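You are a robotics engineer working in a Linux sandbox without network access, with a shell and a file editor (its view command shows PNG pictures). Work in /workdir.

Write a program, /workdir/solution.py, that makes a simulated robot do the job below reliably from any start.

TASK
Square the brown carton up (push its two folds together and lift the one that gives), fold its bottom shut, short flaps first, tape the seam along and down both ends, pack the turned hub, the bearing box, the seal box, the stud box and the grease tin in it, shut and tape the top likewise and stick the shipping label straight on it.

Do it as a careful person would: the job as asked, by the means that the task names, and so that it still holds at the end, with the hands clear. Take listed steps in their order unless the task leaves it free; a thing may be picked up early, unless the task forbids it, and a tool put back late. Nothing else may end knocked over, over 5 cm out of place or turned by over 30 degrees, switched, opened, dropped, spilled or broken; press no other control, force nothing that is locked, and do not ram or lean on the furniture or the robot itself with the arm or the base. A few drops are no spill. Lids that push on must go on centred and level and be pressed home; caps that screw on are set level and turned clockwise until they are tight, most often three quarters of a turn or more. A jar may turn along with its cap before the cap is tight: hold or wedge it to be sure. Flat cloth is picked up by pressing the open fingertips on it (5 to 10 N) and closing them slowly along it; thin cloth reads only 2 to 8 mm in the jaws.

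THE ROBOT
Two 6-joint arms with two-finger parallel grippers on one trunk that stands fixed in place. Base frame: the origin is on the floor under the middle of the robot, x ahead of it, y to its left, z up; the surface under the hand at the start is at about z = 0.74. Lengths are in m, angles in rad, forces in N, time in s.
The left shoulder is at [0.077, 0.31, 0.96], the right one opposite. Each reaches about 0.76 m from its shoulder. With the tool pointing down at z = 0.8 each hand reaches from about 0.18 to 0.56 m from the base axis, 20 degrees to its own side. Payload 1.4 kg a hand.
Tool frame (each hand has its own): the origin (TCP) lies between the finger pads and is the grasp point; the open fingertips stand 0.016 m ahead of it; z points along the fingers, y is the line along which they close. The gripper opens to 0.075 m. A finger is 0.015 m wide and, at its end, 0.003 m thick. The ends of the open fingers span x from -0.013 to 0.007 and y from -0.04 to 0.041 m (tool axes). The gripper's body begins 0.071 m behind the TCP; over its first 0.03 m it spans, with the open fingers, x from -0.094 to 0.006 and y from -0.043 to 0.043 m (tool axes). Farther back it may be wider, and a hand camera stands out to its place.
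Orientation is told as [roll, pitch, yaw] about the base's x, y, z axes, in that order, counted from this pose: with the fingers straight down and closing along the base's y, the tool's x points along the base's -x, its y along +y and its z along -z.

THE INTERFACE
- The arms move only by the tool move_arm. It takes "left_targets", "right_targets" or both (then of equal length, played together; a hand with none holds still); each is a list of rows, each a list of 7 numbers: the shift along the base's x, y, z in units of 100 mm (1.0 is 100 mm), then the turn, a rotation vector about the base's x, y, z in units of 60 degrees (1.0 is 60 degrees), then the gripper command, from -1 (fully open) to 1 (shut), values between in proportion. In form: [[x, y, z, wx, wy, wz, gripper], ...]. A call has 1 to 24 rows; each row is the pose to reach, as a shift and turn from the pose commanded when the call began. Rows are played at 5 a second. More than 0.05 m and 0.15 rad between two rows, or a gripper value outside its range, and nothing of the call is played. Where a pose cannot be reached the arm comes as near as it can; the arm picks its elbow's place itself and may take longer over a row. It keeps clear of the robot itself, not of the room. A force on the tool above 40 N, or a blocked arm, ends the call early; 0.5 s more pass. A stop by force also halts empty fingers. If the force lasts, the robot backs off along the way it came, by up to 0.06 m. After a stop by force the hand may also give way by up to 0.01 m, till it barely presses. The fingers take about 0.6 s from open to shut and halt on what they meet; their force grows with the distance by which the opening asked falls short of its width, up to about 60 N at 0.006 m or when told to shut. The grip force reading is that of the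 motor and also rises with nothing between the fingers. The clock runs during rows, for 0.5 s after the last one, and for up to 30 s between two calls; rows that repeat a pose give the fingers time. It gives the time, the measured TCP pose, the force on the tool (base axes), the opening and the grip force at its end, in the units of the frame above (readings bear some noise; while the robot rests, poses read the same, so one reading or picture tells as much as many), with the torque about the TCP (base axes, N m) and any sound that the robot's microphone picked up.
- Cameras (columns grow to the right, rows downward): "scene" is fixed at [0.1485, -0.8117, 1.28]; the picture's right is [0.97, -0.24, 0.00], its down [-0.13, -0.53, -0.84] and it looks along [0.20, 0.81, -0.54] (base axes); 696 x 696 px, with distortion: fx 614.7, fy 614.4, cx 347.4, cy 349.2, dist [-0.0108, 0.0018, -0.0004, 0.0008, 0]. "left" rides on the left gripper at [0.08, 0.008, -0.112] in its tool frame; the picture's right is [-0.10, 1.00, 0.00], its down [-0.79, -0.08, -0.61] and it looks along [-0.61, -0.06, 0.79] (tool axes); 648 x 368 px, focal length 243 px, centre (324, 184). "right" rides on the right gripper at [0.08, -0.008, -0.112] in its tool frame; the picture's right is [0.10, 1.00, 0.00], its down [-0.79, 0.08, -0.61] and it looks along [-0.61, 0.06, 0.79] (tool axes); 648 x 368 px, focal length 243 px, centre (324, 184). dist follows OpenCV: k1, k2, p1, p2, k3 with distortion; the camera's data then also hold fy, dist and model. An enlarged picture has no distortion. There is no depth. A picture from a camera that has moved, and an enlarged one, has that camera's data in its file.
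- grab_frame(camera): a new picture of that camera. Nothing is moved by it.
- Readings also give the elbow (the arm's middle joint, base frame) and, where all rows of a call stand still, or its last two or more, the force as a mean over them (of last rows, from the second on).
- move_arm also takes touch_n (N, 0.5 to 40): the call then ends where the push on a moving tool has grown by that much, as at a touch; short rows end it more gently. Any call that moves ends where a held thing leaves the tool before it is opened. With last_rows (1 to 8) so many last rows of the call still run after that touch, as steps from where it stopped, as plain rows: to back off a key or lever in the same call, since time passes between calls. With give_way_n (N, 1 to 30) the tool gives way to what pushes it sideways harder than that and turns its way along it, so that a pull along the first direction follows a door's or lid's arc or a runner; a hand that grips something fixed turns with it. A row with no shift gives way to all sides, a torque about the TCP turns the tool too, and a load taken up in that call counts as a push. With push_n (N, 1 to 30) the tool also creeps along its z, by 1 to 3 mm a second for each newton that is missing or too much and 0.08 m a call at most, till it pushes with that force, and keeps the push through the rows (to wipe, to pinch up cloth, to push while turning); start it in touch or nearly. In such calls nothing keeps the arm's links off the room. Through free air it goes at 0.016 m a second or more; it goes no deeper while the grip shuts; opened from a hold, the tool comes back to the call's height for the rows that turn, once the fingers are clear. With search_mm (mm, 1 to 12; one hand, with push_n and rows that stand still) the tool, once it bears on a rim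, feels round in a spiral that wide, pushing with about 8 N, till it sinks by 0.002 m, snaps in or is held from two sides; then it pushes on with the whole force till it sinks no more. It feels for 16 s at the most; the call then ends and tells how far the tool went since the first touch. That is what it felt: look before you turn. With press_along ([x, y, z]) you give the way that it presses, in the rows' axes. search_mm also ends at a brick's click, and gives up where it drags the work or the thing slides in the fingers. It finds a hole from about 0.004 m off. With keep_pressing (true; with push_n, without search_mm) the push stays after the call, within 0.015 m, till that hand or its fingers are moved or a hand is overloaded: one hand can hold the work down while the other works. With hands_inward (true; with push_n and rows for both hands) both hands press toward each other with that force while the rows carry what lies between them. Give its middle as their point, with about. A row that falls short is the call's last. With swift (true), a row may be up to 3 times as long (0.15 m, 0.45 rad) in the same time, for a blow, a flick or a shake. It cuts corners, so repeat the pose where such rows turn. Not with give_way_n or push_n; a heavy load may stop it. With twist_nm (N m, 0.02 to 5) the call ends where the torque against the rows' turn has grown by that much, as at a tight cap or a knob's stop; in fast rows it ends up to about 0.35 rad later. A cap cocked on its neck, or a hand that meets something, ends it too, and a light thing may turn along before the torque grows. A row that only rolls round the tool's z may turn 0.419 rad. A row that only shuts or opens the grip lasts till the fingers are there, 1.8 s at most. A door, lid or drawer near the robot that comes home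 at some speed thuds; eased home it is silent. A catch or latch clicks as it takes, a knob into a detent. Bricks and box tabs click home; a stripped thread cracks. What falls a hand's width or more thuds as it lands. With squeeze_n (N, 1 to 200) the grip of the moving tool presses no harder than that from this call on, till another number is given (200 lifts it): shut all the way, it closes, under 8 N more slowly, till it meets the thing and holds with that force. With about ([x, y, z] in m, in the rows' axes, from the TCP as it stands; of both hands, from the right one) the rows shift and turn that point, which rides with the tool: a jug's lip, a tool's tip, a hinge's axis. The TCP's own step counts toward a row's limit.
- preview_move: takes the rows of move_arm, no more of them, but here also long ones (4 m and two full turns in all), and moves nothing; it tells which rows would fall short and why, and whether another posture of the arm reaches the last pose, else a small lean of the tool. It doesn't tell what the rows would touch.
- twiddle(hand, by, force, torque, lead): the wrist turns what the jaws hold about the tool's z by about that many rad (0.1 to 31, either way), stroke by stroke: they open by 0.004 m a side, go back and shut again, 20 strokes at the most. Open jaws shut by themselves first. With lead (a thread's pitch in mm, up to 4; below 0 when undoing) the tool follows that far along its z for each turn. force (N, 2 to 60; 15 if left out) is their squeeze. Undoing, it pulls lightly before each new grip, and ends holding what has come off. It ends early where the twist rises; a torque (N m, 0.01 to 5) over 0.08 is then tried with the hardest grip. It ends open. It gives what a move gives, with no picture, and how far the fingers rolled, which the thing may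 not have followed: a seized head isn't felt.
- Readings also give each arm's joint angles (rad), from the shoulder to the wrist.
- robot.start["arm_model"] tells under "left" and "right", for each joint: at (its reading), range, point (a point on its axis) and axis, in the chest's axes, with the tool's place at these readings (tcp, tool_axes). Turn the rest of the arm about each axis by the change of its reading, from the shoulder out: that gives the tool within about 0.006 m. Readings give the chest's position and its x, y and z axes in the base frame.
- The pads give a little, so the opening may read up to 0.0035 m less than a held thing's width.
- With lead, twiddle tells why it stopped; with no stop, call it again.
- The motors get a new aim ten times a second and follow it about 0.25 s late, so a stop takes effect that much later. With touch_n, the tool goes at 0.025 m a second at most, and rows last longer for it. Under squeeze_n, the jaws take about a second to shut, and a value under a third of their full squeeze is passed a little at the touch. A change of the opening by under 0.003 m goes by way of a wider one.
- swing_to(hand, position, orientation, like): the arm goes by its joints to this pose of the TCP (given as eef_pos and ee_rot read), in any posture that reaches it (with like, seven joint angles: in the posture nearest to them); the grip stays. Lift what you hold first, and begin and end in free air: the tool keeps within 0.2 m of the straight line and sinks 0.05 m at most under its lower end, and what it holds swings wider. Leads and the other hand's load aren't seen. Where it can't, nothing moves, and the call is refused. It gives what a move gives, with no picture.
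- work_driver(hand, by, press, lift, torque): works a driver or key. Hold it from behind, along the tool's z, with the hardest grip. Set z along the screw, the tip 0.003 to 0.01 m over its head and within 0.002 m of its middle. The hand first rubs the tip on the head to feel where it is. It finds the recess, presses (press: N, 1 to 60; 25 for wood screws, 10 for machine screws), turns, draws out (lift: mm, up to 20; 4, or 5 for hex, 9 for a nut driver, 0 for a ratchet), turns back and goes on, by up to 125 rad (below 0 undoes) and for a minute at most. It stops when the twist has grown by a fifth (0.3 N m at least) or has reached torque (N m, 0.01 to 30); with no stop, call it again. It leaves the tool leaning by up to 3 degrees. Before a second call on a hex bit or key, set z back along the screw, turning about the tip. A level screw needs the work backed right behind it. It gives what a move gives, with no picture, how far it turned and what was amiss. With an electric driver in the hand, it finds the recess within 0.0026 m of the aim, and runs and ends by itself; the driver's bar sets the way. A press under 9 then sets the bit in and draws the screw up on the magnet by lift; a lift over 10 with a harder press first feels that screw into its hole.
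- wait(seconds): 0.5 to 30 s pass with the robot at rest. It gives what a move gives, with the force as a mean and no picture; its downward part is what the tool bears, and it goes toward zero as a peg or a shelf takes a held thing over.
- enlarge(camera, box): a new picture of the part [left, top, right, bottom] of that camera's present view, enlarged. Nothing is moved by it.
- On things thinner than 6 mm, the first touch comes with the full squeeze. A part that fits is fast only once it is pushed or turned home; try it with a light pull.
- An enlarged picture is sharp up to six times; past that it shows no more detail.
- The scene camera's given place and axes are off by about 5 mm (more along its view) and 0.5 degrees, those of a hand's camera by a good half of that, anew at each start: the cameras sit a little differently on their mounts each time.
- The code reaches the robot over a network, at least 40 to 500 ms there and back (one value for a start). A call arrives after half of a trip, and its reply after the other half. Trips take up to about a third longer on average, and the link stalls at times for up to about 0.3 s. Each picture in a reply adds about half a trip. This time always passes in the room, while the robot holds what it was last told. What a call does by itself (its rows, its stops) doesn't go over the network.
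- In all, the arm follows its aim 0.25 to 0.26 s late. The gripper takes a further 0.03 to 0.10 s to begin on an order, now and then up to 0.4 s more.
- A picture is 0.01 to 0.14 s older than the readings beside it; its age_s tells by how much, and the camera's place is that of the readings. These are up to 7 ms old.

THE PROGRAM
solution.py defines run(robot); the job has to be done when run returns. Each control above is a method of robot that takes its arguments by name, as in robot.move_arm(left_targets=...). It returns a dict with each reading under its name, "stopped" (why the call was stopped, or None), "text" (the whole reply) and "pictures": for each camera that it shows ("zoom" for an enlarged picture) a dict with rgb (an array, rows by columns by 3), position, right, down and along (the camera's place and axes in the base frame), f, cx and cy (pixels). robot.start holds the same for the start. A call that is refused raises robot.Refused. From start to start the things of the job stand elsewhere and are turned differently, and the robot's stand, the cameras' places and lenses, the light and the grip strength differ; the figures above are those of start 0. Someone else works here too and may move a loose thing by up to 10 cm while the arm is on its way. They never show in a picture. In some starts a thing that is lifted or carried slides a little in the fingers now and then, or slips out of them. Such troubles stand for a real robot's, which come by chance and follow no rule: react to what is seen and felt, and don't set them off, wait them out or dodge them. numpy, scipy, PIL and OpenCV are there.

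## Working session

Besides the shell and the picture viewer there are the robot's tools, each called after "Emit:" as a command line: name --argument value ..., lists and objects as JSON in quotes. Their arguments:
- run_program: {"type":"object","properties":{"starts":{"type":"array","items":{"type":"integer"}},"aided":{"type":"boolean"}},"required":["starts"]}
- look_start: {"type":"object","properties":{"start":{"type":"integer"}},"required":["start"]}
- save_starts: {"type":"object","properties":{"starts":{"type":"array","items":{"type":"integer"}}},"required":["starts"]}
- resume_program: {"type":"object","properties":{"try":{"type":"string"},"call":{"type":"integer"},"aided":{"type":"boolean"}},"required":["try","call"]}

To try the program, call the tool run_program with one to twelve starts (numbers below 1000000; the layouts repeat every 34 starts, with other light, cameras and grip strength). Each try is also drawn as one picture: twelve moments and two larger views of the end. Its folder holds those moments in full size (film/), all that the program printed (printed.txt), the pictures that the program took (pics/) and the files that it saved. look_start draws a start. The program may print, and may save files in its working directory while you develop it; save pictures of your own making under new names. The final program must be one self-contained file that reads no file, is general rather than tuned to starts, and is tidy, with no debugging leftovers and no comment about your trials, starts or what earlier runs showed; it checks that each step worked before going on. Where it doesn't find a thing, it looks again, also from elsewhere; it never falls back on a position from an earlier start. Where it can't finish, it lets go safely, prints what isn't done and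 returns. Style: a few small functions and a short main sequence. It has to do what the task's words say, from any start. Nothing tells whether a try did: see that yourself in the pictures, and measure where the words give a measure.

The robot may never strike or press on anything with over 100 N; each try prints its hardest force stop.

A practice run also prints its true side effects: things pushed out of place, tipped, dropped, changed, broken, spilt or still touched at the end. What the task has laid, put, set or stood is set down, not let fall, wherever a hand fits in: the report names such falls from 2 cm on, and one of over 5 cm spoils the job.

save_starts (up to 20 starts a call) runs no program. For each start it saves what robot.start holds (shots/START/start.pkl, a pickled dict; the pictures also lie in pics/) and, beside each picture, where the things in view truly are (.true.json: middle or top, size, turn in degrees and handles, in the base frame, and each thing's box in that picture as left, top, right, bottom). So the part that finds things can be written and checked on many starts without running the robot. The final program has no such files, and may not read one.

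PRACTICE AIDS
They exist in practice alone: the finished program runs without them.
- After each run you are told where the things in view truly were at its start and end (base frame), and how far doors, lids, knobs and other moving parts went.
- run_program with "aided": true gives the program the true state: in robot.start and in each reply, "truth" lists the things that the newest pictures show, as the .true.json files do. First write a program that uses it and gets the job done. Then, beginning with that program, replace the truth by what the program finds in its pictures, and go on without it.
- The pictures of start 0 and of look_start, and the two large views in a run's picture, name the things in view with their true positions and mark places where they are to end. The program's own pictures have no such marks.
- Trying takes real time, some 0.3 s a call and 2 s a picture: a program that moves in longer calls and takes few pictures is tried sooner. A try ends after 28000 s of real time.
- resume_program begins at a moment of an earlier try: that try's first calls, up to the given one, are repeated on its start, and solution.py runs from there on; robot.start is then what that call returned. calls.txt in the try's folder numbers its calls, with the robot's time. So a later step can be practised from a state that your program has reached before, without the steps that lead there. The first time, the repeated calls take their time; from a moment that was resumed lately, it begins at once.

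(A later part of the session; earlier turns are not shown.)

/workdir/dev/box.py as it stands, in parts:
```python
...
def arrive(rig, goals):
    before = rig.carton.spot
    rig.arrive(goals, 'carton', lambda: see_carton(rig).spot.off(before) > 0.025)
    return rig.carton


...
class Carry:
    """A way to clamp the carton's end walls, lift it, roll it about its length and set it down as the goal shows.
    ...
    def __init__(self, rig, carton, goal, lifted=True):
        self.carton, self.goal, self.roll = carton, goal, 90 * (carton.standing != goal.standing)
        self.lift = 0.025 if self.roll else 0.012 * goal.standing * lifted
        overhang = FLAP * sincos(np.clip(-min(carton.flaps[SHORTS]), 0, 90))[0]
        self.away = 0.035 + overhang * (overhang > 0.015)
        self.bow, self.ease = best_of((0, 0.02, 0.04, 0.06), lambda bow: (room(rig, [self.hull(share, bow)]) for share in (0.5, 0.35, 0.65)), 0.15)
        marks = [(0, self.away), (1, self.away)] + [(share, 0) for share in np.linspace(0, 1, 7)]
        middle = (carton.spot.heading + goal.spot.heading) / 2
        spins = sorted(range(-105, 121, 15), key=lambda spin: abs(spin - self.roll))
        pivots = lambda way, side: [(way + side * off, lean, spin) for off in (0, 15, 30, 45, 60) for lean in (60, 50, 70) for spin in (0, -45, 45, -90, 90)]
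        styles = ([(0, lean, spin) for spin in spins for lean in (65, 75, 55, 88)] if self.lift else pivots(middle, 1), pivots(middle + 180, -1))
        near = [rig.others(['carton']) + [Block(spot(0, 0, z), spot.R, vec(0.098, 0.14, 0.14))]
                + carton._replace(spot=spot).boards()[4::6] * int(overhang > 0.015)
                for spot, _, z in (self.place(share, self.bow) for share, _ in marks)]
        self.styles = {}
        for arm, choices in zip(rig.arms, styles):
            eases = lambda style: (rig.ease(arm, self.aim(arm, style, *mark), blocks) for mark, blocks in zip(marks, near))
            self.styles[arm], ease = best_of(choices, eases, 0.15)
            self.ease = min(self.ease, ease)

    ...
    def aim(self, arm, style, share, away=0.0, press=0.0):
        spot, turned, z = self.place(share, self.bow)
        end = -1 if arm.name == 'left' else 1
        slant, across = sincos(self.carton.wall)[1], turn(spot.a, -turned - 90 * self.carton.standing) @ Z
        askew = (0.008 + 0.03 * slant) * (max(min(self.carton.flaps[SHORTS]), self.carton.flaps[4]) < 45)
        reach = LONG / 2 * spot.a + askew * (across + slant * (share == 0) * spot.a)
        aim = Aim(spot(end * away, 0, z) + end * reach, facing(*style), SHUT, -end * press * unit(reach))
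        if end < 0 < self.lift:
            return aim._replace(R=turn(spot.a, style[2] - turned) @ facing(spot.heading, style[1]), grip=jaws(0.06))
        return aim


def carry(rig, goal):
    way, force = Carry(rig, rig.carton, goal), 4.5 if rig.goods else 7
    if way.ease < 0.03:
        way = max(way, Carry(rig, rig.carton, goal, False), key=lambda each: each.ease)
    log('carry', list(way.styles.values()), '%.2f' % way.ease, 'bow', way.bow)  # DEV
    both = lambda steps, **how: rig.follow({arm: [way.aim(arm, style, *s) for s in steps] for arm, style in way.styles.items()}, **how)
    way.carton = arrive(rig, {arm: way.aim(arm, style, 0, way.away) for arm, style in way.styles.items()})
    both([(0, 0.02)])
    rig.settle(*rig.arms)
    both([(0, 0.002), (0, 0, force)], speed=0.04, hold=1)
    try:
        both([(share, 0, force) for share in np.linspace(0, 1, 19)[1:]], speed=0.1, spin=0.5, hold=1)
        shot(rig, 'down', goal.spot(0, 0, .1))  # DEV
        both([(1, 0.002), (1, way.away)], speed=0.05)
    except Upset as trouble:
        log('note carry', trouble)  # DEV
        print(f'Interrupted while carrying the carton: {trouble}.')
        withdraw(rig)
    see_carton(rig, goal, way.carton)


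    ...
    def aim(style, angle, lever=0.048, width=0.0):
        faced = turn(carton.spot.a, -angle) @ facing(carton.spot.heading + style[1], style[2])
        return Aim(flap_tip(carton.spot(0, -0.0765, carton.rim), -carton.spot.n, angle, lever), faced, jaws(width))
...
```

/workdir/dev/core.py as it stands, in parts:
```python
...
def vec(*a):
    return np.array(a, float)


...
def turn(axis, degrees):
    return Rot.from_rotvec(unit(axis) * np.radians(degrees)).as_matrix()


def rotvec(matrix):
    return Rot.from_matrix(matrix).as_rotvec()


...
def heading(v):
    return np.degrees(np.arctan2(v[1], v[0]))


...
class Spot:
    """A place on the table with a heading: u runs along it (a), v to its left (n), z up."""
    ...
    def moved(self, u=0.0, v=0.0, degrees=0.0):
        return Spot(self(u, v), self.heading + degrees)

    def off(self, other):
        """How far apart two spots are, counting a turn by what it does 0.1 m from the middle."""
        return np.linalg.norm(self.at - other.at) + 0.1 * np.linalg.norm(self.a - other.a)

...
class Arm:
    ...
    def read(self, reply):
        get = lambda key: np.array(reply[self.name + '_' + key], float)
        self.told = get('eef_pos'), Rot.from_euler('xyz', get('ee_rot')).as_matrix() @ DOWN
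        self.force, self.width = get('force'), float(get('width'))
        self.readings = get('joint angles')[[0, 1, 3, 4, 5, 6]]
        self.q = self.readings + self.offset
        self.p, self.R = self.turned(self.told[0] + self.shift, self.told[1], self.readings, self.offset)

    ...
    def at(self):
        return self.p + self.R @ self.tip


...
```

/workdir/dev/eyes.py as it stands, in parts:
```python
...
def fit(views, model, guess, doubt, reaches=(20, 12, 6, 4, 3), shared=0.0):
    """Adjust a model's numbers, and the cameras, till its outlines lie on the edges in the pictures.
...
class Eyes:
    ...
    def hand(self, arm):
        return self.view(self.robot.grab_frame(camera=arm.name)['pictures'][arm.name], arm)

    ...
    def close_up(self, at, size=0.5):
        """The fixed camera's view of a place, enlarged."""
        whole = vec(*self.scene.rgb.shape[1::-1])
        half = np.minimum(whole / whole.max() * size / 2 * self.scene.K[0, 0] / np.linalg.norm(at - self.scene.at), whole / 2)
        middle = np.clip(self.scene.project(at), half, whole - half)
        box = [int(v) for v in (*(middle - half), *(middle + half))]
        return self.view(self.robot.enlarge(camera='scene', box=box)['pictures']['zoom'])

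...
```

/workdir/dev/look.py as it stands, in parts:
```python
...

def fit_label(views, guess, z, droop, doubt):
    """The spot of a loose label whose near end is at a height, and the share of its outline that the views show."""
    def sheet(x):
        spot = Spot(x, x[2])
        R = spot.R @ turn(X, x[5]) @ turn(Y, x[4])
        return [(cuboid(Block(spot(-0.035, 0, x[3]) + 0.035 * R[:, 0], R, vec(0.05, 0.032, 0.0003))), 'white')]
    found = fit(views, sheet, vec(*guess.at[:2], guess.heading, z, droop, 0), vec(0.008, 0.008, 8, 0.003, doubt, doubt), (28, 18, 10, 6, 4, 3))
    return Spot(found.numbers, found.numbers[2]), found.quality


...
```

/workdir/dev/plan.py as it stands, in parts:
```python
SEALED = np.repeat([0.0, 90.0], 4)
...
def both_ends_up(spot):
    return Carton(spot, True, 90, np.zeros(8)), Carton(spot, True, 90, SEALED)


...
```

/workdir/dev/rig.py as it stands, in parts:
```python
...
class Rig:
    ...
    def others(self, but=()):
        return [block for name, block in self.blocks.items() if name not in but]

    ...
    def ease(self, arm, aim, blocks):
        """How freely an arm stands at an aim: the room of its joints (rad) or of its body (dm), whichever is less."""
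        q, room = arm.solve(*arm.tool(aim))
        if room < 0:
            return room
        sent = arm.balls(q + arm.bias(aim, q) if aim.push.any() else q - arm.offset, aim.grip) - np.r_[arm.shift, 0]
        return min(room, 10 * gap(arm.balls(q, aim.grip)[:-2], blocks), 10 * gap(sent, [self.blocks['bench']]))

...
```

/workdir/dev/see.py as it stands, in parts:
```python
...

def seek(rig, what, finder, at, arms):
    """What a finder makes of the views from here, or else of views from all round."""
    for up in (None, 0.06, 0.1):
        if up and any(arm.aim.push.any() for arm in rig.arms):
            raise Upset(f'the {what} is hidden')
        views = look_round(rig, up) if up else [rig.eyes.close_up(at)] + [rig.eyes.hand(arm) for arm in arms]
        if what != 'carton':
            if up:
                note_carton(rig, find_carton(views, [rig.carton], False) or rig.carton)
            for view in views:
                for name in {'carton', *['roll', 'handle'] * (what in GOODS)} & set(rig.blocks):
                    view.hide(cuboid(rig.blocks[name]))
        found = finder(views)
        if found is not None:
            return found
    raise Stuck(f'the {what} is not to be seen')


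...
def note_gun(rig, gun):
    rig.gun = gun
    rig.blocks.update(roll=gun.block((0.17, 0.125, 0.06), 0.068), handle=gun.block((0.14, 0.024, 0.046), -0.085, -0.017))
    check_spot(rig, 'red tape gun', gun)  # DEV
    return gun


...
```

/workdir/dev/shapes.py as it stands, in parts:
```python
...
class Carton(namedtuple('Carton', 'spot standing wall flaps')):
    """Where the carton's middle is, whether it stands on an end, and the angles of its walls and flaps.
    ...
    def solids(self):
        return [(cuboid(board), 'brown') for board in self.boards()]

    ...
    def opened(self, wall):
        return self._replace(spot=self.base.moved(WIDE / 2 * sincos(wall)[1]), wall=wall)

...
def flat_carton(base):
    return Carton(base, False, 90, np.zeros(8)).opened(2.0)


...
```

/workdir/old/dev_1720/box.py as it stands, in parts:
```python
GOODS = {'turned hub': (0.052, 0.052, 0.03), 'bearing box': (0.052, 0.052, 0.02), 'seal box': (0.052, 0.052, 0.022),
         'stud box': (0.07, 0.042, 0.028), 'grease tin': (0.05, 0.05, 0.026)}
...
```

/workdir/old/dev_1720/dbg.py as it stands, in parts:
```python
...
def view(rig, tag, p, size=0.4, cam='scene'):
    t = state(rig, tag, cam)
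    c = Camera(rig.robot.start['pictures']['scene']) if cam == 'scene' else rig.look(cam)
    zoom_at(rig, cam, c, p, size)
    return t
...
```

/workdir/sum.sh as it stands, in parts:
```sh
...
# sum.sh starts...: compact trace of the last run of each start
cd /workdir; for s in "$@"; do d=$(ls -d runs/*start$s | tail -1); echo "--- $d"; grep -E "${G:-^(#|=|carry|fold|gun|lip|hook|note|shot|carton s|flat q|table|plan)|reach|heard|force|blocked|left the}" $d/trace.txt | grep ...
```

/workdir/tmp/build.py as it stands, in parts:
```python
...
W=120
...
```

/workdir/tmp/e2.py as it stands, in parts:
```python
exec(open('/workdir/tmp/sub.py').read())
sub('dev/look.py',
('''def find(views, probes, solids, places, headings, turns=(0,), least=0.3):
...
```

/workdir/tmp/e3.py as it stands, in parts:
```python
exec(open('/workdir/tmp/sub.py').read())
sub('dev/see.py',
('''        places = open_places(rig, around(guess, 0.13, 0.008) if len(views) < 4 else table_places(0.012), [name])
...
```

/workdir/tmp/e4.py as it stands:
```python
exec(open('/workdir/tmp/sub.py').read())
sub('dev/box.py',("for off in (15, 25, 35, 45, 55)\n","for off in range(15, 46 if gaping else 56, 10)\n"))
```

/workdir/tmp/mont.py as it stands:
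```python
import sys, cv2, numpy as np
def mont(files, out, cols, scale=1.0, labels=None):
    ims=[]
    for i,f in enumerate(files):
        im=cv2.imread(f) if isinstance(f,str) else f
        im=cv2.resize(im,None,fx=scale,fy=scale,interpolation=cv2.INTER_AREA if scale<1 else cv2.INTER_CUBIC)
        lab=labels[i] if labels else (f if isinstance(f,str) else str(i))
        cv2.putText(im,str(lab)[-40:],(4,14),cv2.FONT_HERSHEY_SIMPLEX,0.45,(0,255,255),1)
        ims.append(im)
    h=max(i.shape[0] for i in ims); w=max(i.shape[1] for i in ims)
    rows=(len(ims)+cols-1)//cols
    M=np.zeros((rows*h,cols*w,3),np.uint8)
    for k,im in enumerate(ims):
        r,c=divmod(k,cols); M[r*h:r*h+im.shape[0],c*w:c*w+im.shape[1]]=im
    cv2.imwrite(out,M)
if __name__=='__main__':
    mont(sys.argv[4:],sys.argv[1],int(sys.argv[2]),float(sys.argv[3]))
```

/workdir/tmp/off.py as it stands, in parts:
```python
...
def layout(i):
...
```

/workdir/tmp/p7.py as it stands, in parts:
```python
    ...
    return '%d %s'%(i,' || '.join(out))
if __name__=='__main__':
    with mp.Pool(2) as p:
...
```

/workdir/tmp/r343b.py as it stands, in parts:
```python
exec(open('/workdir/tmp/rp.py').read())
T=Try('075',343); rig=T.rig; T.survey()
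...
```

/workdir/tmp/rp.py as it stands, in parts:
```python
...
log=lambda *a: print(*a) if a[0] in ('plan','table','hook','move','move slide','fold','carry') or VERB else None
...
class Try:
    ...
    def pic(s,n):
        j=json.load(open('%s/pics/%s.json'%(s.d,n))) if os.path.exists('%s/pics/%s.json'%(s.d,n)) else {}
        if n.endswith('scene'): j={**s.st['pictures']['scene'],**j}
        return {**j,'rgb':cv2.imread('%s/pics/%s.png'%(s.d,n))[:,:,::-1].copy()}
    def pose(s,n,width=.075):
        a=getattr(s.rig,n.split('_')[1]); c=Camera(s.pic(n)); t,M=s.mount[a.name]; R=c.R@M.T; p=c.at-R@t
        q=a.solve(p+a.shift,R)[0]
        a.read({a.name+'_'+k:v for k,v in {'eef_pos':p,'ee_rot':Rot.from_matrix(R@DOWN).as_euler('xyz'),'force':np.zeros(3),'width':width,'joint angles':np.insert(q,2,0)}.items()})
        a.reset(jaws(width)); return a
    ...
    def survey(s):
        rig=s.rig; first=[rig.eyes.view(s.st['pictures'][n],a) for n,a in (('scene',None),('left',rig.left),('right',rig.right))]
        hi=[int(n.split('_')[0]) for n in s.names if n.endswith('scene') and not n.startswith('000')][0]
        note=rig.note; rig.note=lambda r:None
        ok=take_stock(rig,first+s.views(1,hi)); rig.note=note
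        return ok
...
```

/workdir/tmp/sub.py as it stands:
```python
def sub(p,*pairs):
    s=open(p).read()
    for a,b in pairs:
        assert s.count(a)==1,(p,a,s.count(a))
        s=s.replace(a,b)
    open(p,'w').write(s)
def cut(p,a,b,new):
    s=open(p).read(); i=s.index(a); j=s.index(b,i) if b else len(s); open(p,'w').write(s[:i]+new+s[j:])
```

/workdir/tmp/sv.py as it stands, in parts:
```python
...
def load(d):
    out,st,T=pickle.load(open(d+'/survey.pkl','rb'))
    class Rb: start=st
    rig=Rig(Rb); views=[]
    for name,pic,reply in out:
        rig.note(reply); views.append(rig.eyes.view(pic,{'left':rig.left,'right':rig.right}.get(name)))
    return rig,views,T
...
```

View /workdir/tmp/a.png

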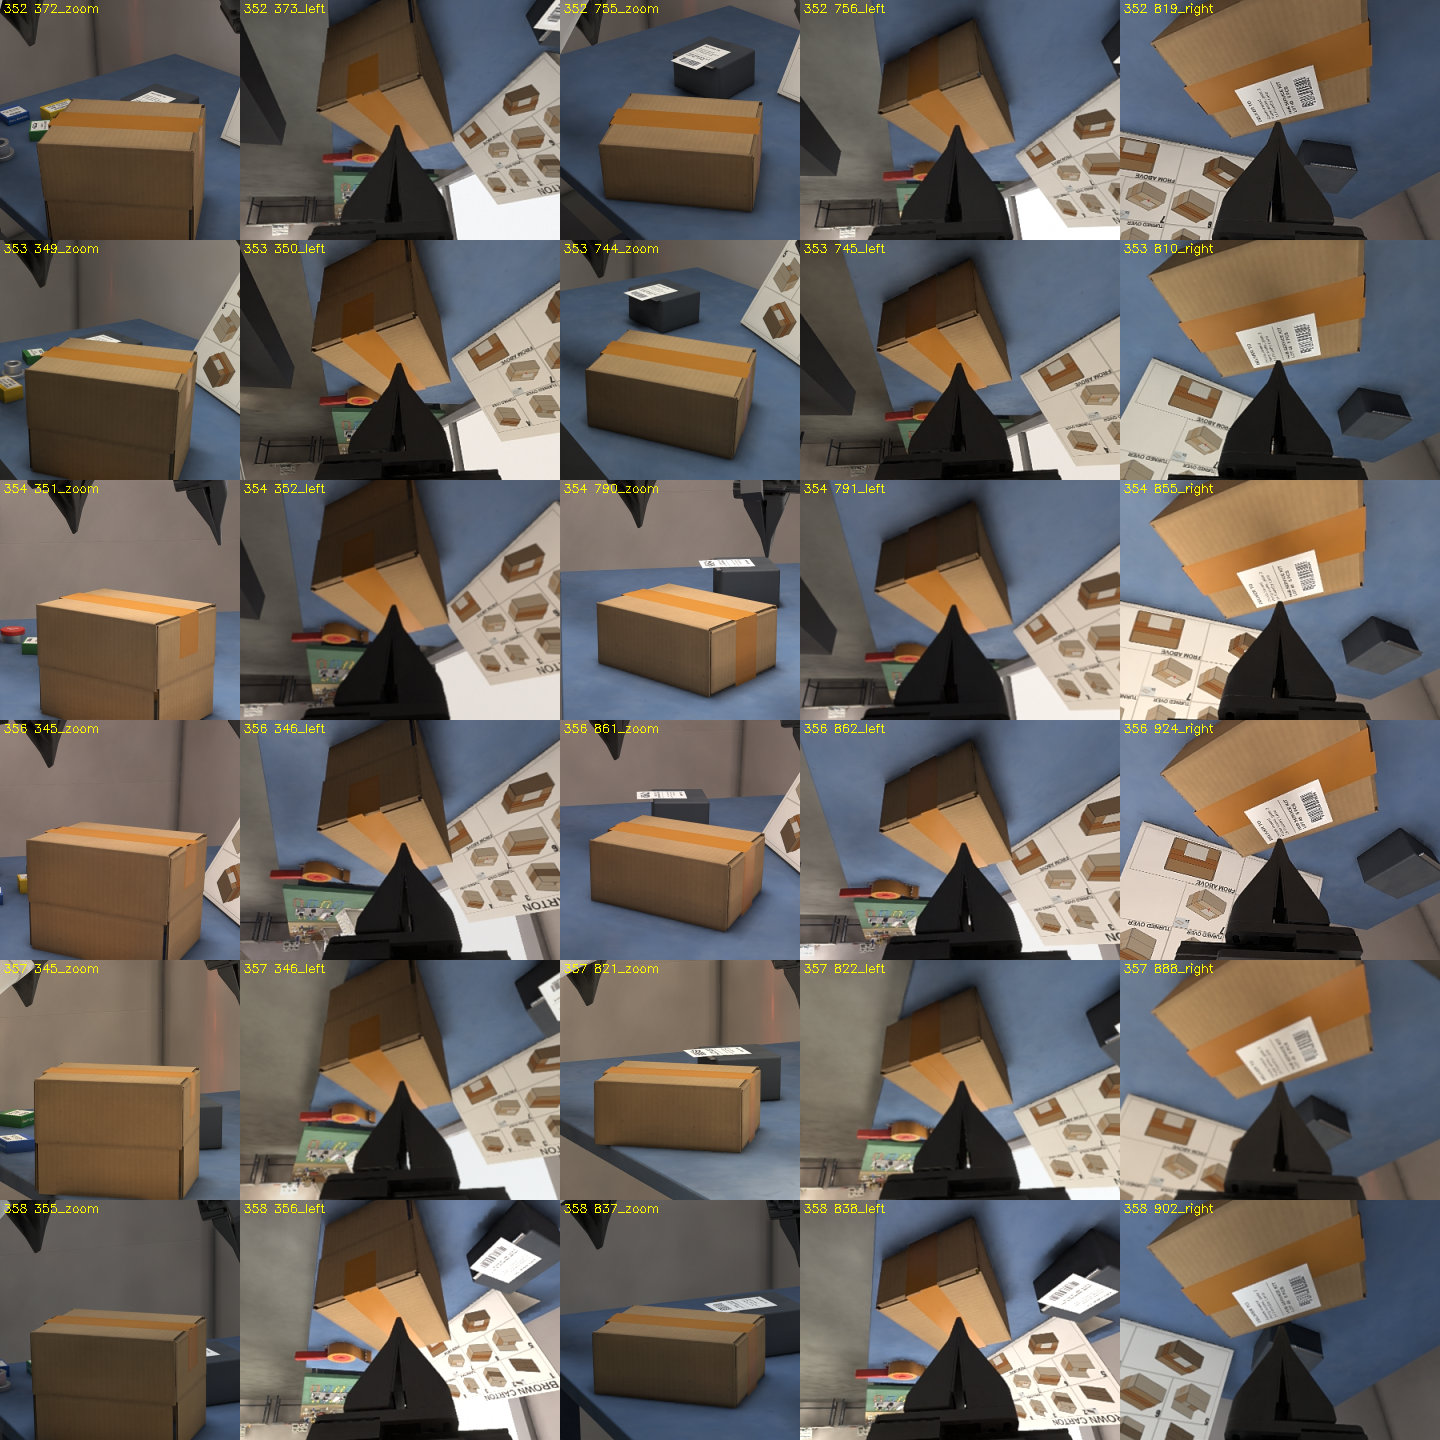

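View /workdir/tmp/b.png

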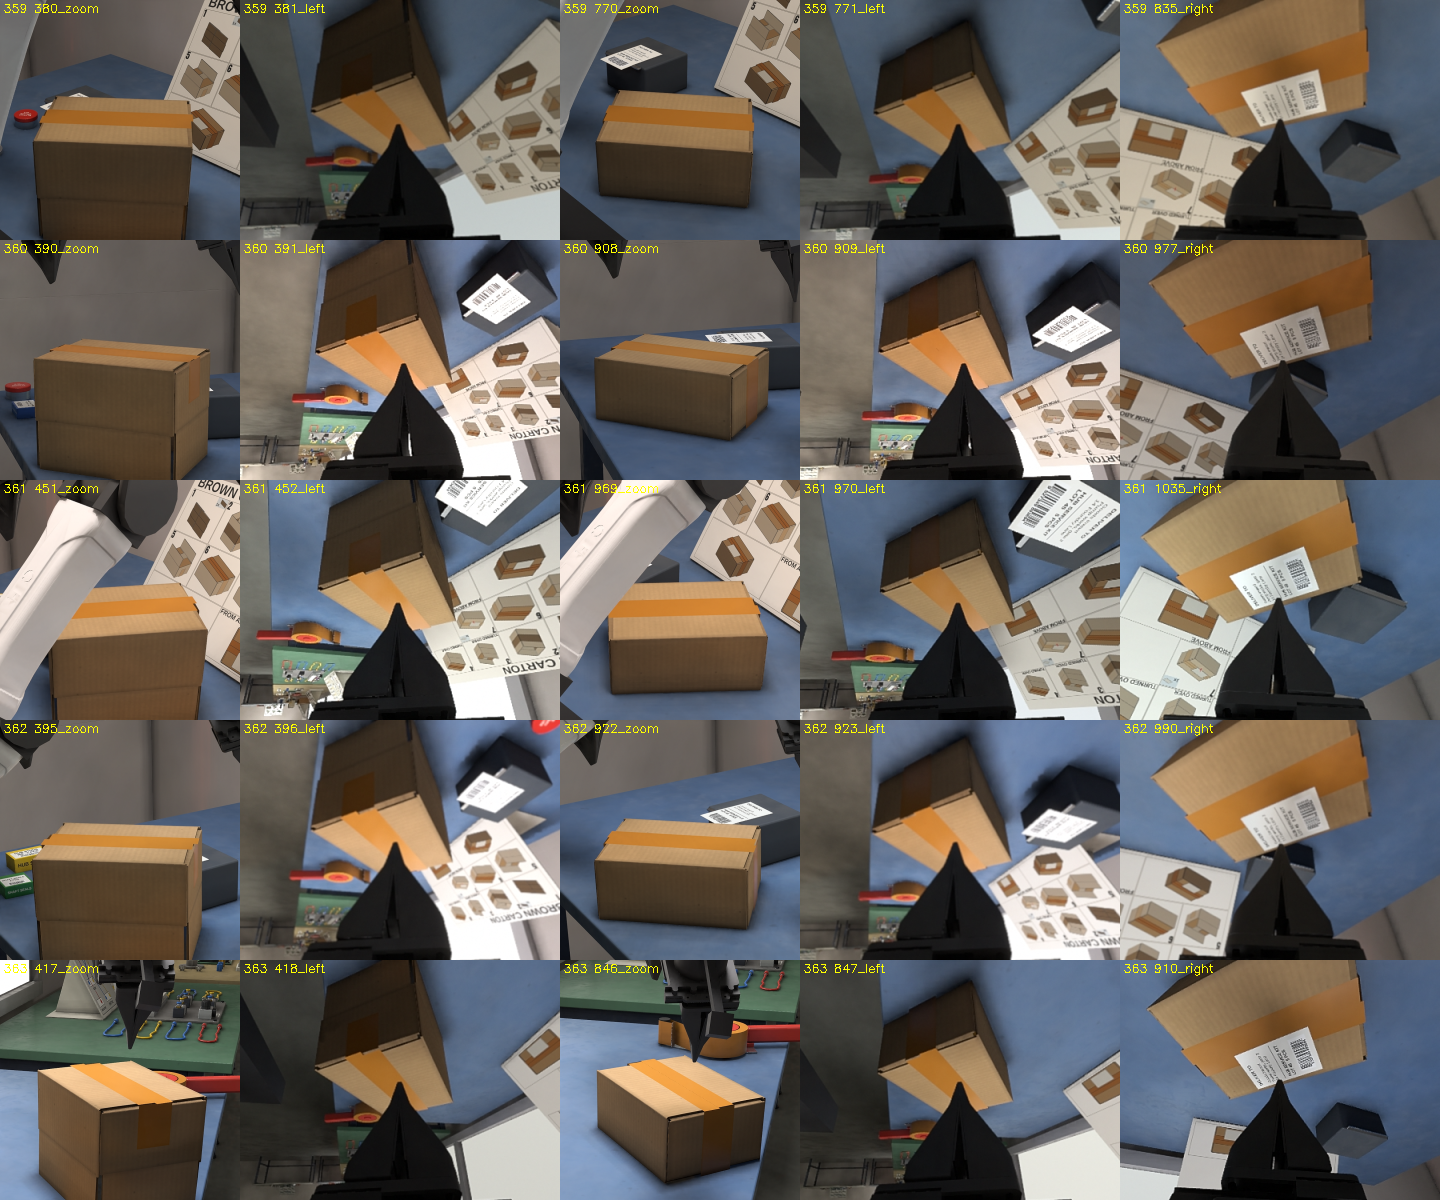

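Emit:
save_starts --starts '[352,353,354,356,357,358,359,360,361,362,363,340,341,342,345,346,347,348,349,350]'

```text
shots/352: start.pkl, pics/000_scene.true.json, pics/000_right.true.json, pics/000_left.true.json
shots/353: start.pkl, pics/000_scene.true.json, pics/000_right.true.json, pics/000_left.true.json
shots/354: start.pkl, pics/000_scene.true.json, pics/000_right.true.json, pics/000_left.true.json
shots/356: start.pkl, pics/000_scene.true.json, pics/000_right.true.json, pics/000_left.true.json
shots/357: start.pkl, pics/000_scene.true.json, pics/000_right.true.json, pics/000_left.true.json
shots/358: start.pkl, pics/000_scene.true.json, pics/000_right.true.json, pics/000_left.true.json
shots/359: start.pkl, pics/000_scene.true.json, pics/000_right.true.json, pics/000_left.true.json
shots/360: start.pkl, pics/000_scene.true.json, pics/000_right.true.json, pics/000_left.true.json
shots/361: start.pkl, pics/000_scene.true.json, pics/000_right.true.json, pics/000_left.true.json
shots/362: start.pkl, pics/000_scene.true.json, pics/000_right.true.json, pics/000_left.true.json
shots/363: start.pkl, pics/000_scene.true.json, pics/000_right.true.json, pics/000_left.true.json
shots/340: start.pkl, pics/000_scene.true.json, pics/000_right.true.json, pics/000_left.true.json
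shots/341: start.pkl, pics/000_scene.true.json, pics/000_right.true.json, pics/000_left.true.json
shots/342: start.pkl, pics/000_scene.true.json, pics/000_right.true.json, pics/000_left.true.json
shots/345: start.pkl, pics/000_scene.true.json, pics/000_right.true.json, pics/000_left.true.json
shots/346: start.pkl, pics/000_scene.true.json, pics/000_right.true.json, pics/000_left.true.json
shots/347: start.pkl, pics/000_scene.true.json, pics/000_right.true.json, pics/000_left.true.json
shots/348: start.pkl, pics/000_scene.true.json, pics/000_right.true.json, pics/000_left.true.json
shots/349: start.pkl, pics/000_scene.true.json, pics/000_right.true.json, pics/000_left.true.json
shots/350: start.pkl, pics/000_scene.true.json, pics/000_right.true.json, pics/000_left.true.json
```

```bash
cd /workdir; cat > tmp/e5.py <<'EOF'
exec(open('/workdir/tmp/sub.py').read())
sub('dev/look.py',
('''def fit_label(views''','''def fit_tilt(views, carton):
    """By how many degrees the carton between the hands is tilted toward the robot."""
    def tilted(x):
        made = carton._replace(spot=Spot(x, x[2]))
        middle, R = made.spot(0, 0, made.middle), turn(made.spot.a, x[4])
        return [(middle + x[3] * Z + (points - middle) @ R.T, colour) for points, colour in made.solids()]
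    level, *others = (fit(views, tilted, vec(*carton.spot.at[:2], carton.spot.heading, 0.015 * (tilt > 0), tilt),
                          vec(0.015, 0.015, 6, 0.012, 10), (24, 16, 10, 6, 4, 3)) for tilt in (0, 25, 50))
    best = max(others, key=lambda found: found.quality)
    log('tilt', [(round(found.numbers[4]), round(found.quality, 2)) for found in (level, *others)])  # DEV
    found = best if best.quality > level.quality + 0.1 else level
    return found.numbers[4] * (found.quality > 0.35)


def fit_label(views'''))
EOF
python3 tmp/e5.py; cat > tmp/rt.py <<'EOF'
exec(open('/workdir/tmp/rp.py').read())
import multiprocessing as mp
def one(a):
    global log
    out=[]; log=lambda *a: out.append(str(a[1])) if a[0]=='tilt' else None
    T=Try(*a); rig=T.rig; T.survey(); L,R=rig.arms; n=[x.split('_') for x in T.names]; prev=None; count=0; res=[]
    for k in range(len(n)-2):
        if [x[1] for x in n[k:k+3]]!=['zoom','left','right']: continue
        T.pose(T.names[k+1],.06); T.pose(T.names[k+2],0)
        d=np.linalg.norm(L.at-R.at); ok=.26<d<.31 and abs(L.at[2]-R.at[2])<.035 and L.at[2]<.885
        if ok and prev is not None and np.linalg.norm(rotvec(L.R@prev.T))>1.2 and count<3:
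            spot=Spot((L.at+R.at)/2,heading(R.at-L.at)+(-4 if count==0 else 0))
            goal=[Carton(spot,True,90,np.zeros(8)),Carton(spot,False,90,SEALED),Carton(spot,True,90,SEALED)][count]; count+=1
            V=[rig.eyes.view(T.pic(T.names[k+j]),arm) for j,arm in enumerate((None,L,R))]
            t=time.time(); r=fit_tilt(V,goal); t=time.time()-t; s='%d #%d %.0f %s %.1fs'%(a[1],count,r,out[-1],t)
            for lag in (35,):
                piv=spot(0,0,goal.middle); W=[]
                for v in V:
                    v=copy(v); M=turn(spot.a,lag); v.at=piv+M@(v.at-piv)+.02*Z; v.pivot=piv+M@(v.pivot-piv)+.02*Z; v.R=M@v.R; W.append(v)
                s+=' | %.0f %s'%(fit_tilt(W,goal),out[-1])
            res.append(s.replace('np.float64','').replace('0.','.').replace(' ',' '))
        prev=L.R.copy() if ok else None
    return '\n'.join(res)
if __name__=='__main__':
    ids=[('077' if int(s)>351 else '075',int(s)) for s in sys.argv[1:]]
    with mp.Pool(2) as p:
        for r in p.imap(one,ids): print(r,flush=True)
EOF
time OMP_NUM_THREADS=1 python3 tmp/rt.py 352 353 354 356 357 358 359 361 362 363; grep -n "def in_box" -A14 dev/dbg.py; grep -n "def shot" -A6 dev/dbg.py; grep -n "def trace" -A12 dev/dbg.py; grep -B6 -A4 " down" runs/074_start320/trace.txt | head -30 | cut -c1-170
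```

```text
352 #1 -0 [(0, np.float32(.52)), (5, np.float32(.26)), (58, np.float32(.04))] .6s | 35 [(-6, np.float32(.06)), (35, np.float32(.56)), (34, np.float32(.52))]
352 #2 -0 [(0, np.float32(.65)), (0, np.float32(.65)), (61, np.float32(.11))] .5s | 34 [(15, np.float32(.13)), (34, np.float32(.63)), (34, np.float32(.63))]
352 #3 -0 [(-2, np.float32(.35)), (14, np.float32(.16)), (43, np.float32(.12))] .6s | 32 [(-9, np.float32(.11)), (32, np.float32(.44)), (32, np.float32(.44))]
353 #1 0 [(0, np.float32(.71)), (19, np.float32(.13)), (45, np.float32(.06))] .6s | 35 [(-12, np.float32(.15)), (35, np.float32(.72)), (35, np.float32(.73))]
353 #2 -0 [(0, np.float32(.69)), (1, np.float32(.65)), (55, np.float32(.13))] .5s | 35 [(12, np.float32(.17)), (35, np.float32(.7)), (35, np.float32(.69))]
353 #3 0 [(0, np.float32(.29)), (11, np.float32(.21)), (51, np.float32(.11))] .6s | 35 [(-4, np.float32(.12)), (33, np.float32(.34)), (35, np.float32(.48))]
354 #1 -0 [(0, np.float32(.8)), (3, np.float32(.36)), (56, np.float32(.07))] .6s | 35 [(10, np.float32(.06)), (35, np.float32(.74)), (35, np.float32(.68))]
354 #2 -1 [(-1, np.float32(.71)), (8, np.float32(.29)), (58, np.float32(.16))] .5s | 34 [(-5, np.float32(.1)), (34, np.float32(.72)), (34, np.float32(.71))]
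354 #3 0 [(0, np.float32(.24)), (23, np.float32(.04)), (53, np.float32(.13))] .5s | 34 [(-4, np.float32(.07)), (35, np.float32(.29)), (34, np.float32(.42))]
356 #1 0 [(0, np.float32(.78)), (0, np.float32(.76)), (53, np.float32(.06))] .6s | 35 [(-5, np.float32(.09)), (35, np.float32(.78)), (35, np.float32(.77))]
356 #2 -0 [(0, np.float32(.64)), (0, np.float32(.62)), (56, np.float32(.1))] .6s | 35 [(5, np.float32(.09)), (35, np.float32(.78)), (35, np.float32(.77))]
356 #3 -0 [(0, np.float32(.29)), (12, np.float32(.13)), (55, np.float32(.09))] .5s | 34 [(-3, np.float32(.1)), (32, np.float32(.38)), (34, np.float32(.51))]
357 #1 0 [(0, np.float32(.93)), (1, np.float32(.93)), (50, np.float32(.1))] .5s | 35 [(4, np.float32(.16)), (35, np.float32(.78)), (35, np.float32(.79))]
357 #2 1 [(1, np.float32(.75)), (1, np.float32(.78)), (59, np.float32(.21))] .5s | 35 [(-1, np.float32(.18)), (35, np.float32(.74)), (36, np.float32(.74))]
357 #3 -2 [(-2, np.float32(.45)), (2, np.float32(.38)), (55, np.float32(.17))] .5s | 36 [(1, np.float32(.16)), (25, np.float32(.17)), (36, np.float32(.44))]
358 #1 -0 [(-9, np.float32(.12)), (29, np.float32(.07)), (44, np.float32(.02))] .5s | 0 [(3, np.float32(.08)), (27, np.float32(.14)), (48, np.float32(.03))]
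358 #2 -2 [(-2, np.float32(.37)), (-2, np.float32(.44)), (57, np.float32(.14))] .5s | 34 [(1, np.float32(.1)), (34, np.float32(.37)), (36, np.float32(.36))]
358 #3 0 [(1, np.float32(.18)), (14, np.float32(.22)), (52, np.float32(.15))] .5s | 34 [(2, np.float32(.13)), (26, np.float32(.16)), (34, np.float32(.43))]
359 #1 0 [(0, np.float32(.58)), (0, np.float32(.6)), (54, np.float32(.06))] .5s | 35 [(-7, np.float32(.18)), (35, np.float32(.55)), (35, np.float32(.63))]
359 #2 -0 [(0, np.float32(.63)), (1, np.float32(.6)), (51, np.float32(.06))] .5s | 35 [(4, np.float32(.08)), (34, np.float32(.58)), (35, np.float32(.58))]
359 #3 0 [(3, np.float32(.14)), (14, np.float32(.14)), (47, np.float32(.1))] .5s | 0 [(-1, np.float32(.09)), (19, np.float32(.15)), (35, np.float32(.35))]
361 #1 0 [(0, np.float32(.09)), (35, np.float32(.09)), (49, np.float32(.04))] .5s | 0 [(13, np.float32(.1)), (16, np.float32(.09)), (47, np.float32(.05))]
361 #2 -1 [(-1, np.float32(.36)), (6, np.float32(.14)), (55, np.float32(.14))] .5s | 34 [(13, np.float32(.13)), (34, np.float32(.36)), (34, np.float32(.34))]
361 #3 -0 [(0, np.float32(.42)), (1, np.float32(.45)), (48, np.float32(.12))] .5s | 35 [(22, np.float32(.14)), (35, np.float32(.43)), (35, np.float32(.44))]
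362 #1 -0 [(0, np.float32(.08)), (29, np.float32(.07)), (45, np.float32(.04))] .4s | 0 [(4, np.float32(.1)), (20, np.float32(.12)), (49, np.float32(.08))]
362 #2 0 [(1, np.float32(.12)), (18, np.float32(.09)), (51, np.float32(.16))] .5s | 0 [(1, np.float32(.1)), (32, np.float32(.08)), (35, np.float32(.24))]
362 #3 -1 [(-1, np.float32(.61)), (5, np.float32(.44)), (49, np.float32(.11))] .5s | 39 [(-5, np.float32(.16)), (27, np.float32(.24)), (39, np.float32(.59))]
363 #1 0 [(0, np.float32(.72)), (14, np.float32(.09)), (55, np.float32(.07))] .5s | 36 [(3, np.float32(.09)), (35, np.float32(.61)), (36, np.float32(.64))]
363 #2 -0 [(0, np.float32(.74)), (0, np.float32(.72)), (56, np.float32(.15))] .5s | 35 [(4, np.float32(.09)), (35, np.float32(.66)), (35, np.float32(.66))]
363 #3 1 [(-1, np.float32(.2)), (1, np.float32(.47)), (53, np.float32(.09))] .5s | 34 [(5, np.float32(.07)), (31, np.float32(.2)), (34, np.float32(.54))]
53:def in_box(c):
54-    w = [np.array(TRUTH[k]['centre']) for k in ('left wall', 'right wall') if k in TRUTH]; t = TRUTH.get('brown carton')
55-    mid = np.mean(w, axis=0) if len(w) == 2 else t['centre'] - .0785 * c.spot.n if t else c.spot.at
56-    return str(len(w)) + ' ' + ' '.join('%s %d,%d,%d t%d' % (k[:3], *((TRUTH[k]['centre'] - mid) @ c.spot.R * 1000)[:2].round(), 1000 * (TRUTH[k]['centre'][2] - TABLE), TRUTH[k]['tilt']) for k in BERTHS if k in TRUTH and np.linalg.norm(TRUTH[k]['centre'] - mid) < .12)
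57-def shot(rig, tag, p, size=.45):
58-    rig.eyes.close_up(p, size); log('shot', last_pic()[:3], tag, nows())
59-def freeze(v):
60-    return ('L', *map(freeze, v)) if isinstance(v, list) else ('Spot', v.at, v.heading) if isinstance(v, Spot) else (type(v).__name__, *map(freeze, v)) if isinstance(v, tuple) and hasattr(v, '_fields') else {k: freeze(x) for k, x in v.items()} if isinstance(v, dict) else ('T', *map(freeze, v)) if isinstance(v, tuple) else ('v', v)
61-def thaw(v):
62-    return {k: thaw(x) for k, x in v.items()} if isinstance(v, dict) else v[1] if v[0] == 'v' else list(map(thaw, v[1:])) if v[0] == 'L' else Spot(*v[1:]) if v[0] == 'Spot' else tuple(map(thaw, v[1:])) if v[0] == 'T' else globals()[v[0]](*map(thaw, v[1:]))
63-def checkpoint(rig, k, name):
64-    rig.note(rig.robot.wait(seconds=0.5))
65-    state = {n: freeze(v) for n, v in vars(rig).items() if n not in ('robot', 'left', 'right', 'arms', 'reply', 'eyes')}
66-    pickle.dump((name, state, rig.eyes.errors, [{n: freeze(v) for n, v in vars(a).items()} for a in rig.arms], rig.start0), open('/workdir/ckpt/%d_%.2f.pkl' % (start_no(), rig.robot.t), 'wb'))
67-    log('=====', name, 't=%.2f' % rig.robot.t, 'cpu %.0f' % time.process_time(), time.strftime('%T'))
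57:def shot(rig, tag, p, size=.45):
58-    rig.eyes.close_up(p, size); log('shot', last_pic()[:3], tag, nows())
59-def freeze(v):
60-    return ('L', *map(freeze, v)) if isinstance(v, list) else ('Spot', v.at, v.heading) if isinstance(v, Spot) else (type(v).__name__, *map(freeze, v)) if isinstance(v, tuple) and hasattr(v, '_fields') else {k: freeze(x) for k, x in v.items()} if isinstance(v, dict) else ('T', *map(freeze, v)) if isinstance(v, tuple) else ('v', v)
61-def thaw(v):
62-    return {k: thaw(x) for k, x in v.items()} if isinstance(v, dict) else v[1] if v[0] == 'v' else list(map(thaw, v[1:])) if v[0] == 'L' else Spot(*v[1:]) if v[0] == 'Spot' else tuple(map(thaw, v[1:])) if v[0] == 'T' else globals()[v[0]](*map(thaw, v[1:]))
63-def checkpoint(rig, k, name):
real	1m5.711s
user	2m6.315s
sys	0m0.853s
grep: runs/074_start320/trace.txt: No such file or directory
```

```bash
cd /workdir; cat > tmp/e6.py <<'EOF'
exec(open('/workdir/tmp/sub.py').read())
sub('dev/see.py',
('''def seek(rig''','''def near_views(rig, at, arms):
    return [rig.eyes.close_up(at)] + [rig.eyes.hand(arm) for arm in arms]


def seek(rig'''),
("if up else [rig.eyes.close_up(at)] + [rig.eyes.hand(arm) for arm in arms]\n","if up else near_views(rig, at, arms)\n"))
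sub('dev/box.py',
("        self.lift = 0.025 if self.roll else 0.012 * goal.standing * lifted\n","        self.lift, self.lag = 0.025 if self.roll else 0.012 * goal.standing * lifted, 0.0\n"),
("turn(spot.a, style[2] - turned) @","turn(spot.a, style[2] - turned - self.lag) @"),
('''    way.carton = arrive(rig, {arm: way.aim(arm, style, 0, way.away)''','''    move = lambda *shares: both([(share, 0, force) for share in shares], speed=0.1, spin=0.5, hold=1)
    way.carton = arrive(rig, {arm: way.aim(arm, style, 0, way.away)'''),
('''        both([(share, 0, force) for share in np.linspace(0, 1, 19)[1:]], speed=0.1, spin=0.5, hold=1)
''','''        move(*np.linspace(0, 1, 19)[1:])
        while way.roll and way.lag < 45 and (tilt := fit_tilt(near_views(rig, goal.spot(0, 0, goal.middle), rig.arms), goal)) > 18:
            print(f'The carton lags {tilt:.0f} degrees behind the hand and is turned further.')
            move(0.83)
            way.lag = min(way.lag + tilt, 45)
            move(0.83, 1)
'''))
EOF
python3 tmp/e6.py; grep -n "def reachable" -A14 dev/core.py; python3 --version; cat > tmp/p8.py <<'EOF'
exec(open('tmp/off.py').read())
import multiprocessing as mp
def one(i):
    rig=layout(i); P=pickle.load(open('tmp/plan_%d.pkl'%i,'rb'))[0]; rest,op,fo,ta=[Spot(*p) for p in P]; note_gun(rig,rest); out=[]
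    for k in GOODS: rig.blocks.pop(k,None)
    up,ur=both_ends_up(fo); ly=ur._replace(standing=False)
    for a,b in ((flat_carton(op.moved(0,.02)).opened(90),up),(Carton(ta,True,90,SEALED[::-1].copy()),ly),(ly,ur)):
        w=Carry(rig,a,b); st=w.styles[rig.left]; e=[]
        for w.lag in (0,25,35,45): e.append(min(rig.ease(rig.left,w.aim(rig.left,st,s,0,7),rig.others(['carton'])) for s in (.83,1)))
        out.append('%s %s'%(st[1:],np.round(e,2)))
    return '%d %s'%(i,' '.join(out))
if __name__=='__main__':
    with mp.Pool(2) as p:
        for r in p.imap(one,[0,2,4,6,9,15,18,22,24,27]): print(r,flush=True)
EOF
time OMP_NUM_THREADS=1 python3 tmp/p8.py; ls -d runs/*/trace.txt | tail -3
```

```text
208:    def reachable(self, aim):
209-        """The aim with the tool turned as little as it takes to bring it within reach."""
210-        R = aim.R
211-        for _ in range(40):
212-            p = aim.at - R @ self.tip
213-            q, room = self.solve(p, R)
214-            if room >= 0.03:
215-                break
216-            if q[2] - self.offset[2] < 0.51:
217-                R = turn(np.cross(R[:, 2], aim.at - self.shoulder), 2) @ R
218-            else:
219-                R = self.chain(self.confined(q, 0.035))[1]
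220-        return aim._replace(R=R)
221-
222-    def tool(self, aim):
Python 3.13.15
0 (55, 60) [0.56 0.3  0.21 0.02] (75, 45) [ 0.26 -0.09 -0.25 -0.37] (55, 60) [ 0.35  0.1  -0.1  -0.11]
2 (75, 30) [0.43 0.24 0.21 0.08] (65, 60) [ 0.41  0.15  0.05 -0.1 ] (55, 60) [ 0.3  -0.02 -0.21 -0.24]
4 (55, 120) [0.82 1.04 0.92 0.8 ] (55, 60) [ 0.6   0.22  0.07 -0.11] (65, 45) [ 0.15 -0.01 -0.02 -0.08]
6 (55, 120) [0.87 1.08 0.96 0.83] (55, 60) [0.64 0.25 0.14 0.02] (55, 60) [0.35 0.12 0.03 0.02]
9 (65, 45) [0.52 0.32 0.28 0.17] (65, 30) [ 0.22  0.04 -0.02 -0.26] (65, 45) [ 0.15  0.04 -0.01 -0.09]
15 (55, 75) [0.83 0.53 0.42 0.31] (55, 60) [0.64 0.35 0.25 0.15] (55, 60) [0.35 0.24 0.16 0.06]
18 (65, 60) [0.62 0.4  0.32 0.26] (55, 60) [0.64 0.35 0.25 0.15] (55, 60) [0.35 0.23 0.16 0.06]
22 (75, 30) [0.56 0.31 0.18 0.06] (55, 60) [0.64 0.4  0.28 0.19] (55, 60) [0.35 0.23 0.16 0.06]
24 (65, 60) [0.72 0.49 0.42 0.34] (55, 60) [ 0.59  0.19  0.07 -0.13] (55, 60) [ 0.35  0.03 -0.11 -0.14]
27 (65, 45) [0.36 0.16 0.09 0.06] (55, 60) [ 0.55  0.3   0.2  -0.08] (55, 60) [ 0.35  0.23 -0.09 -0.11]
runs/074_start329/trace.txt
runs/074_start330/trace.txt
runs/074_start334/trace.txt
real	0m1.762s
user	0m2.847s
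sys	0m0.163s
```

```bash
cd /workdir; grep -h "^shot.* [0-2] .*t[0-9]" runs/074_start3{29,30,34}/trace.txt | cut -c1-140; fs=""; for s in 329 330; do for p in $(grep -h "^shot.* [0-2] .*t[0-9]" runs/074_start$s/trace.txt | cut -d' ' -f2); do fs="$fs $(ls runs/074_start$s/pics/${p%%.*}*.png | head -1)"; done; done; echo $fs; python3 tmp/mont.py tmp/m.png 5 0.55 $fs; grep -B12 "^shot.* [0-2] tur.*t[0-9]$" runs/074_start329/trace.txt | head -14 | cut -c1-150
```

```text
shot 543_right 2 tur -5,-27,20 t4
shot 570_right 1 tur -2,-25,20 t4 bea 73,3,17 t0
shot 594_right 1 tur 1,-24,20 t4 bea 76,5,17 t0 sea -71,3,18 t0
shot 643_right 2 tur -3,-34,20 t4 bea 71,1,17 t0 sea -76,3,18 t0 stu -3,28,21 t0
shot 687_right 2 tur -3,-34,20 t4 bea 71,1,17 t0 sea -76,3,18 t0 stu -3,28,21 t0 gre 2,22,48 t0
shot 694_right 2 tur -3,-26,19 t0
shot 719_right 2 bea 77,2,17 t0
shot 743_right 2 bea 77,4,17 t0 sea -70,3,18 t0
shot 783_right 2 tur -3,-29,18 t0 bea 77,4,17 t0 sea -70,3,18 t0 stu 1,31,21 t0
shot 833_right 2 tur -3,-29,18 t0 bea 77,4,17 t0 sea -70,3,18 t0 stu 1,31,21 t0 gre 5,24,48 t0
shot 545_right 2 tur 2,-26,19 t0
shot 591_right 1 tur 5,-25,19 t0 bea 75,3,17 t0
shot 637_right 1 tur 6,-25,19 t0 bea 77,4,17 t0 sea -71,6,18 t0
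shot 701_right 2 tur 2,-30,19 t0 bea 73,2,17 t0 sea -74,5,18 t0 stu 3,33,20 t3
shot 746_right 2 tur 2,-30,19 t0 bea 73,2,17 t0 sea -74,6,18 t0 stu 3,33,20 t3 gre 5,23,47 t3
runs/074_start329/pics/543_right.png runs/074_start329/pics/570_right.png runs/074_start329/pics/594_right.png runs/074_start329/pics/643_right.png runs/074_start329/pics/687_right.png runs/074_start330/pics/694_right.png runs/074_start330/pics/719_right.png runs/074_start330/pics/743_right.png runs/074_start330/pics/783_right.png runs/074_start330/pics/833_right.png
carton q 0.79
## 533 0.406,-0.160,-85 w94 [ -1 -51  -3 -40] err 0,-5,-1 bbf=90 ltf=-40 lw=88 rtf=-48
R t829 at 382,-164,916 e 0,-2,7 d 0,-1,0 F 0,0,0 w38.8 c9/1 
R t830 at 381,-165,909 e 0,-3,0 d 0,0,0 F 1,1,-1 w38.7 c10/2 
R t831 at 381,-162,908 e 0,1,0 d 0,0,0 F -1,-1,-2 w38.7 c9/2 
R t833 at 382,-160,771 e 1,2,-2 d 0,0,0 F 0,0,0 w38.7 c7/1 
R t834 at 380,-161,772 e -1,1,-2 d 0,0,0 F 2,0,-2 w38.7 c7/1 
R t836 at 381,-162,761 e 0,0,2 d 0,0,0 F 3,0,0 w38.7 c8/1 
down [-0.089  0.437 -0.685]
R t837 at 378,-163,760 e -3,0,-2 d 0,1,0 F -1,-1,0 w38.7 c9/2 
R t838 at 379,-163,760 e -3,0,-2 d 0,1,0 F 0,0,0 w49.7 c9/1 
R t841 at 380,-163,935 e -2,0,-4 d 0,1,0 F 0,0,-2 w49.7 c8/2 
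shot 543_right 2 tur -5,-27,20 t4
--
```

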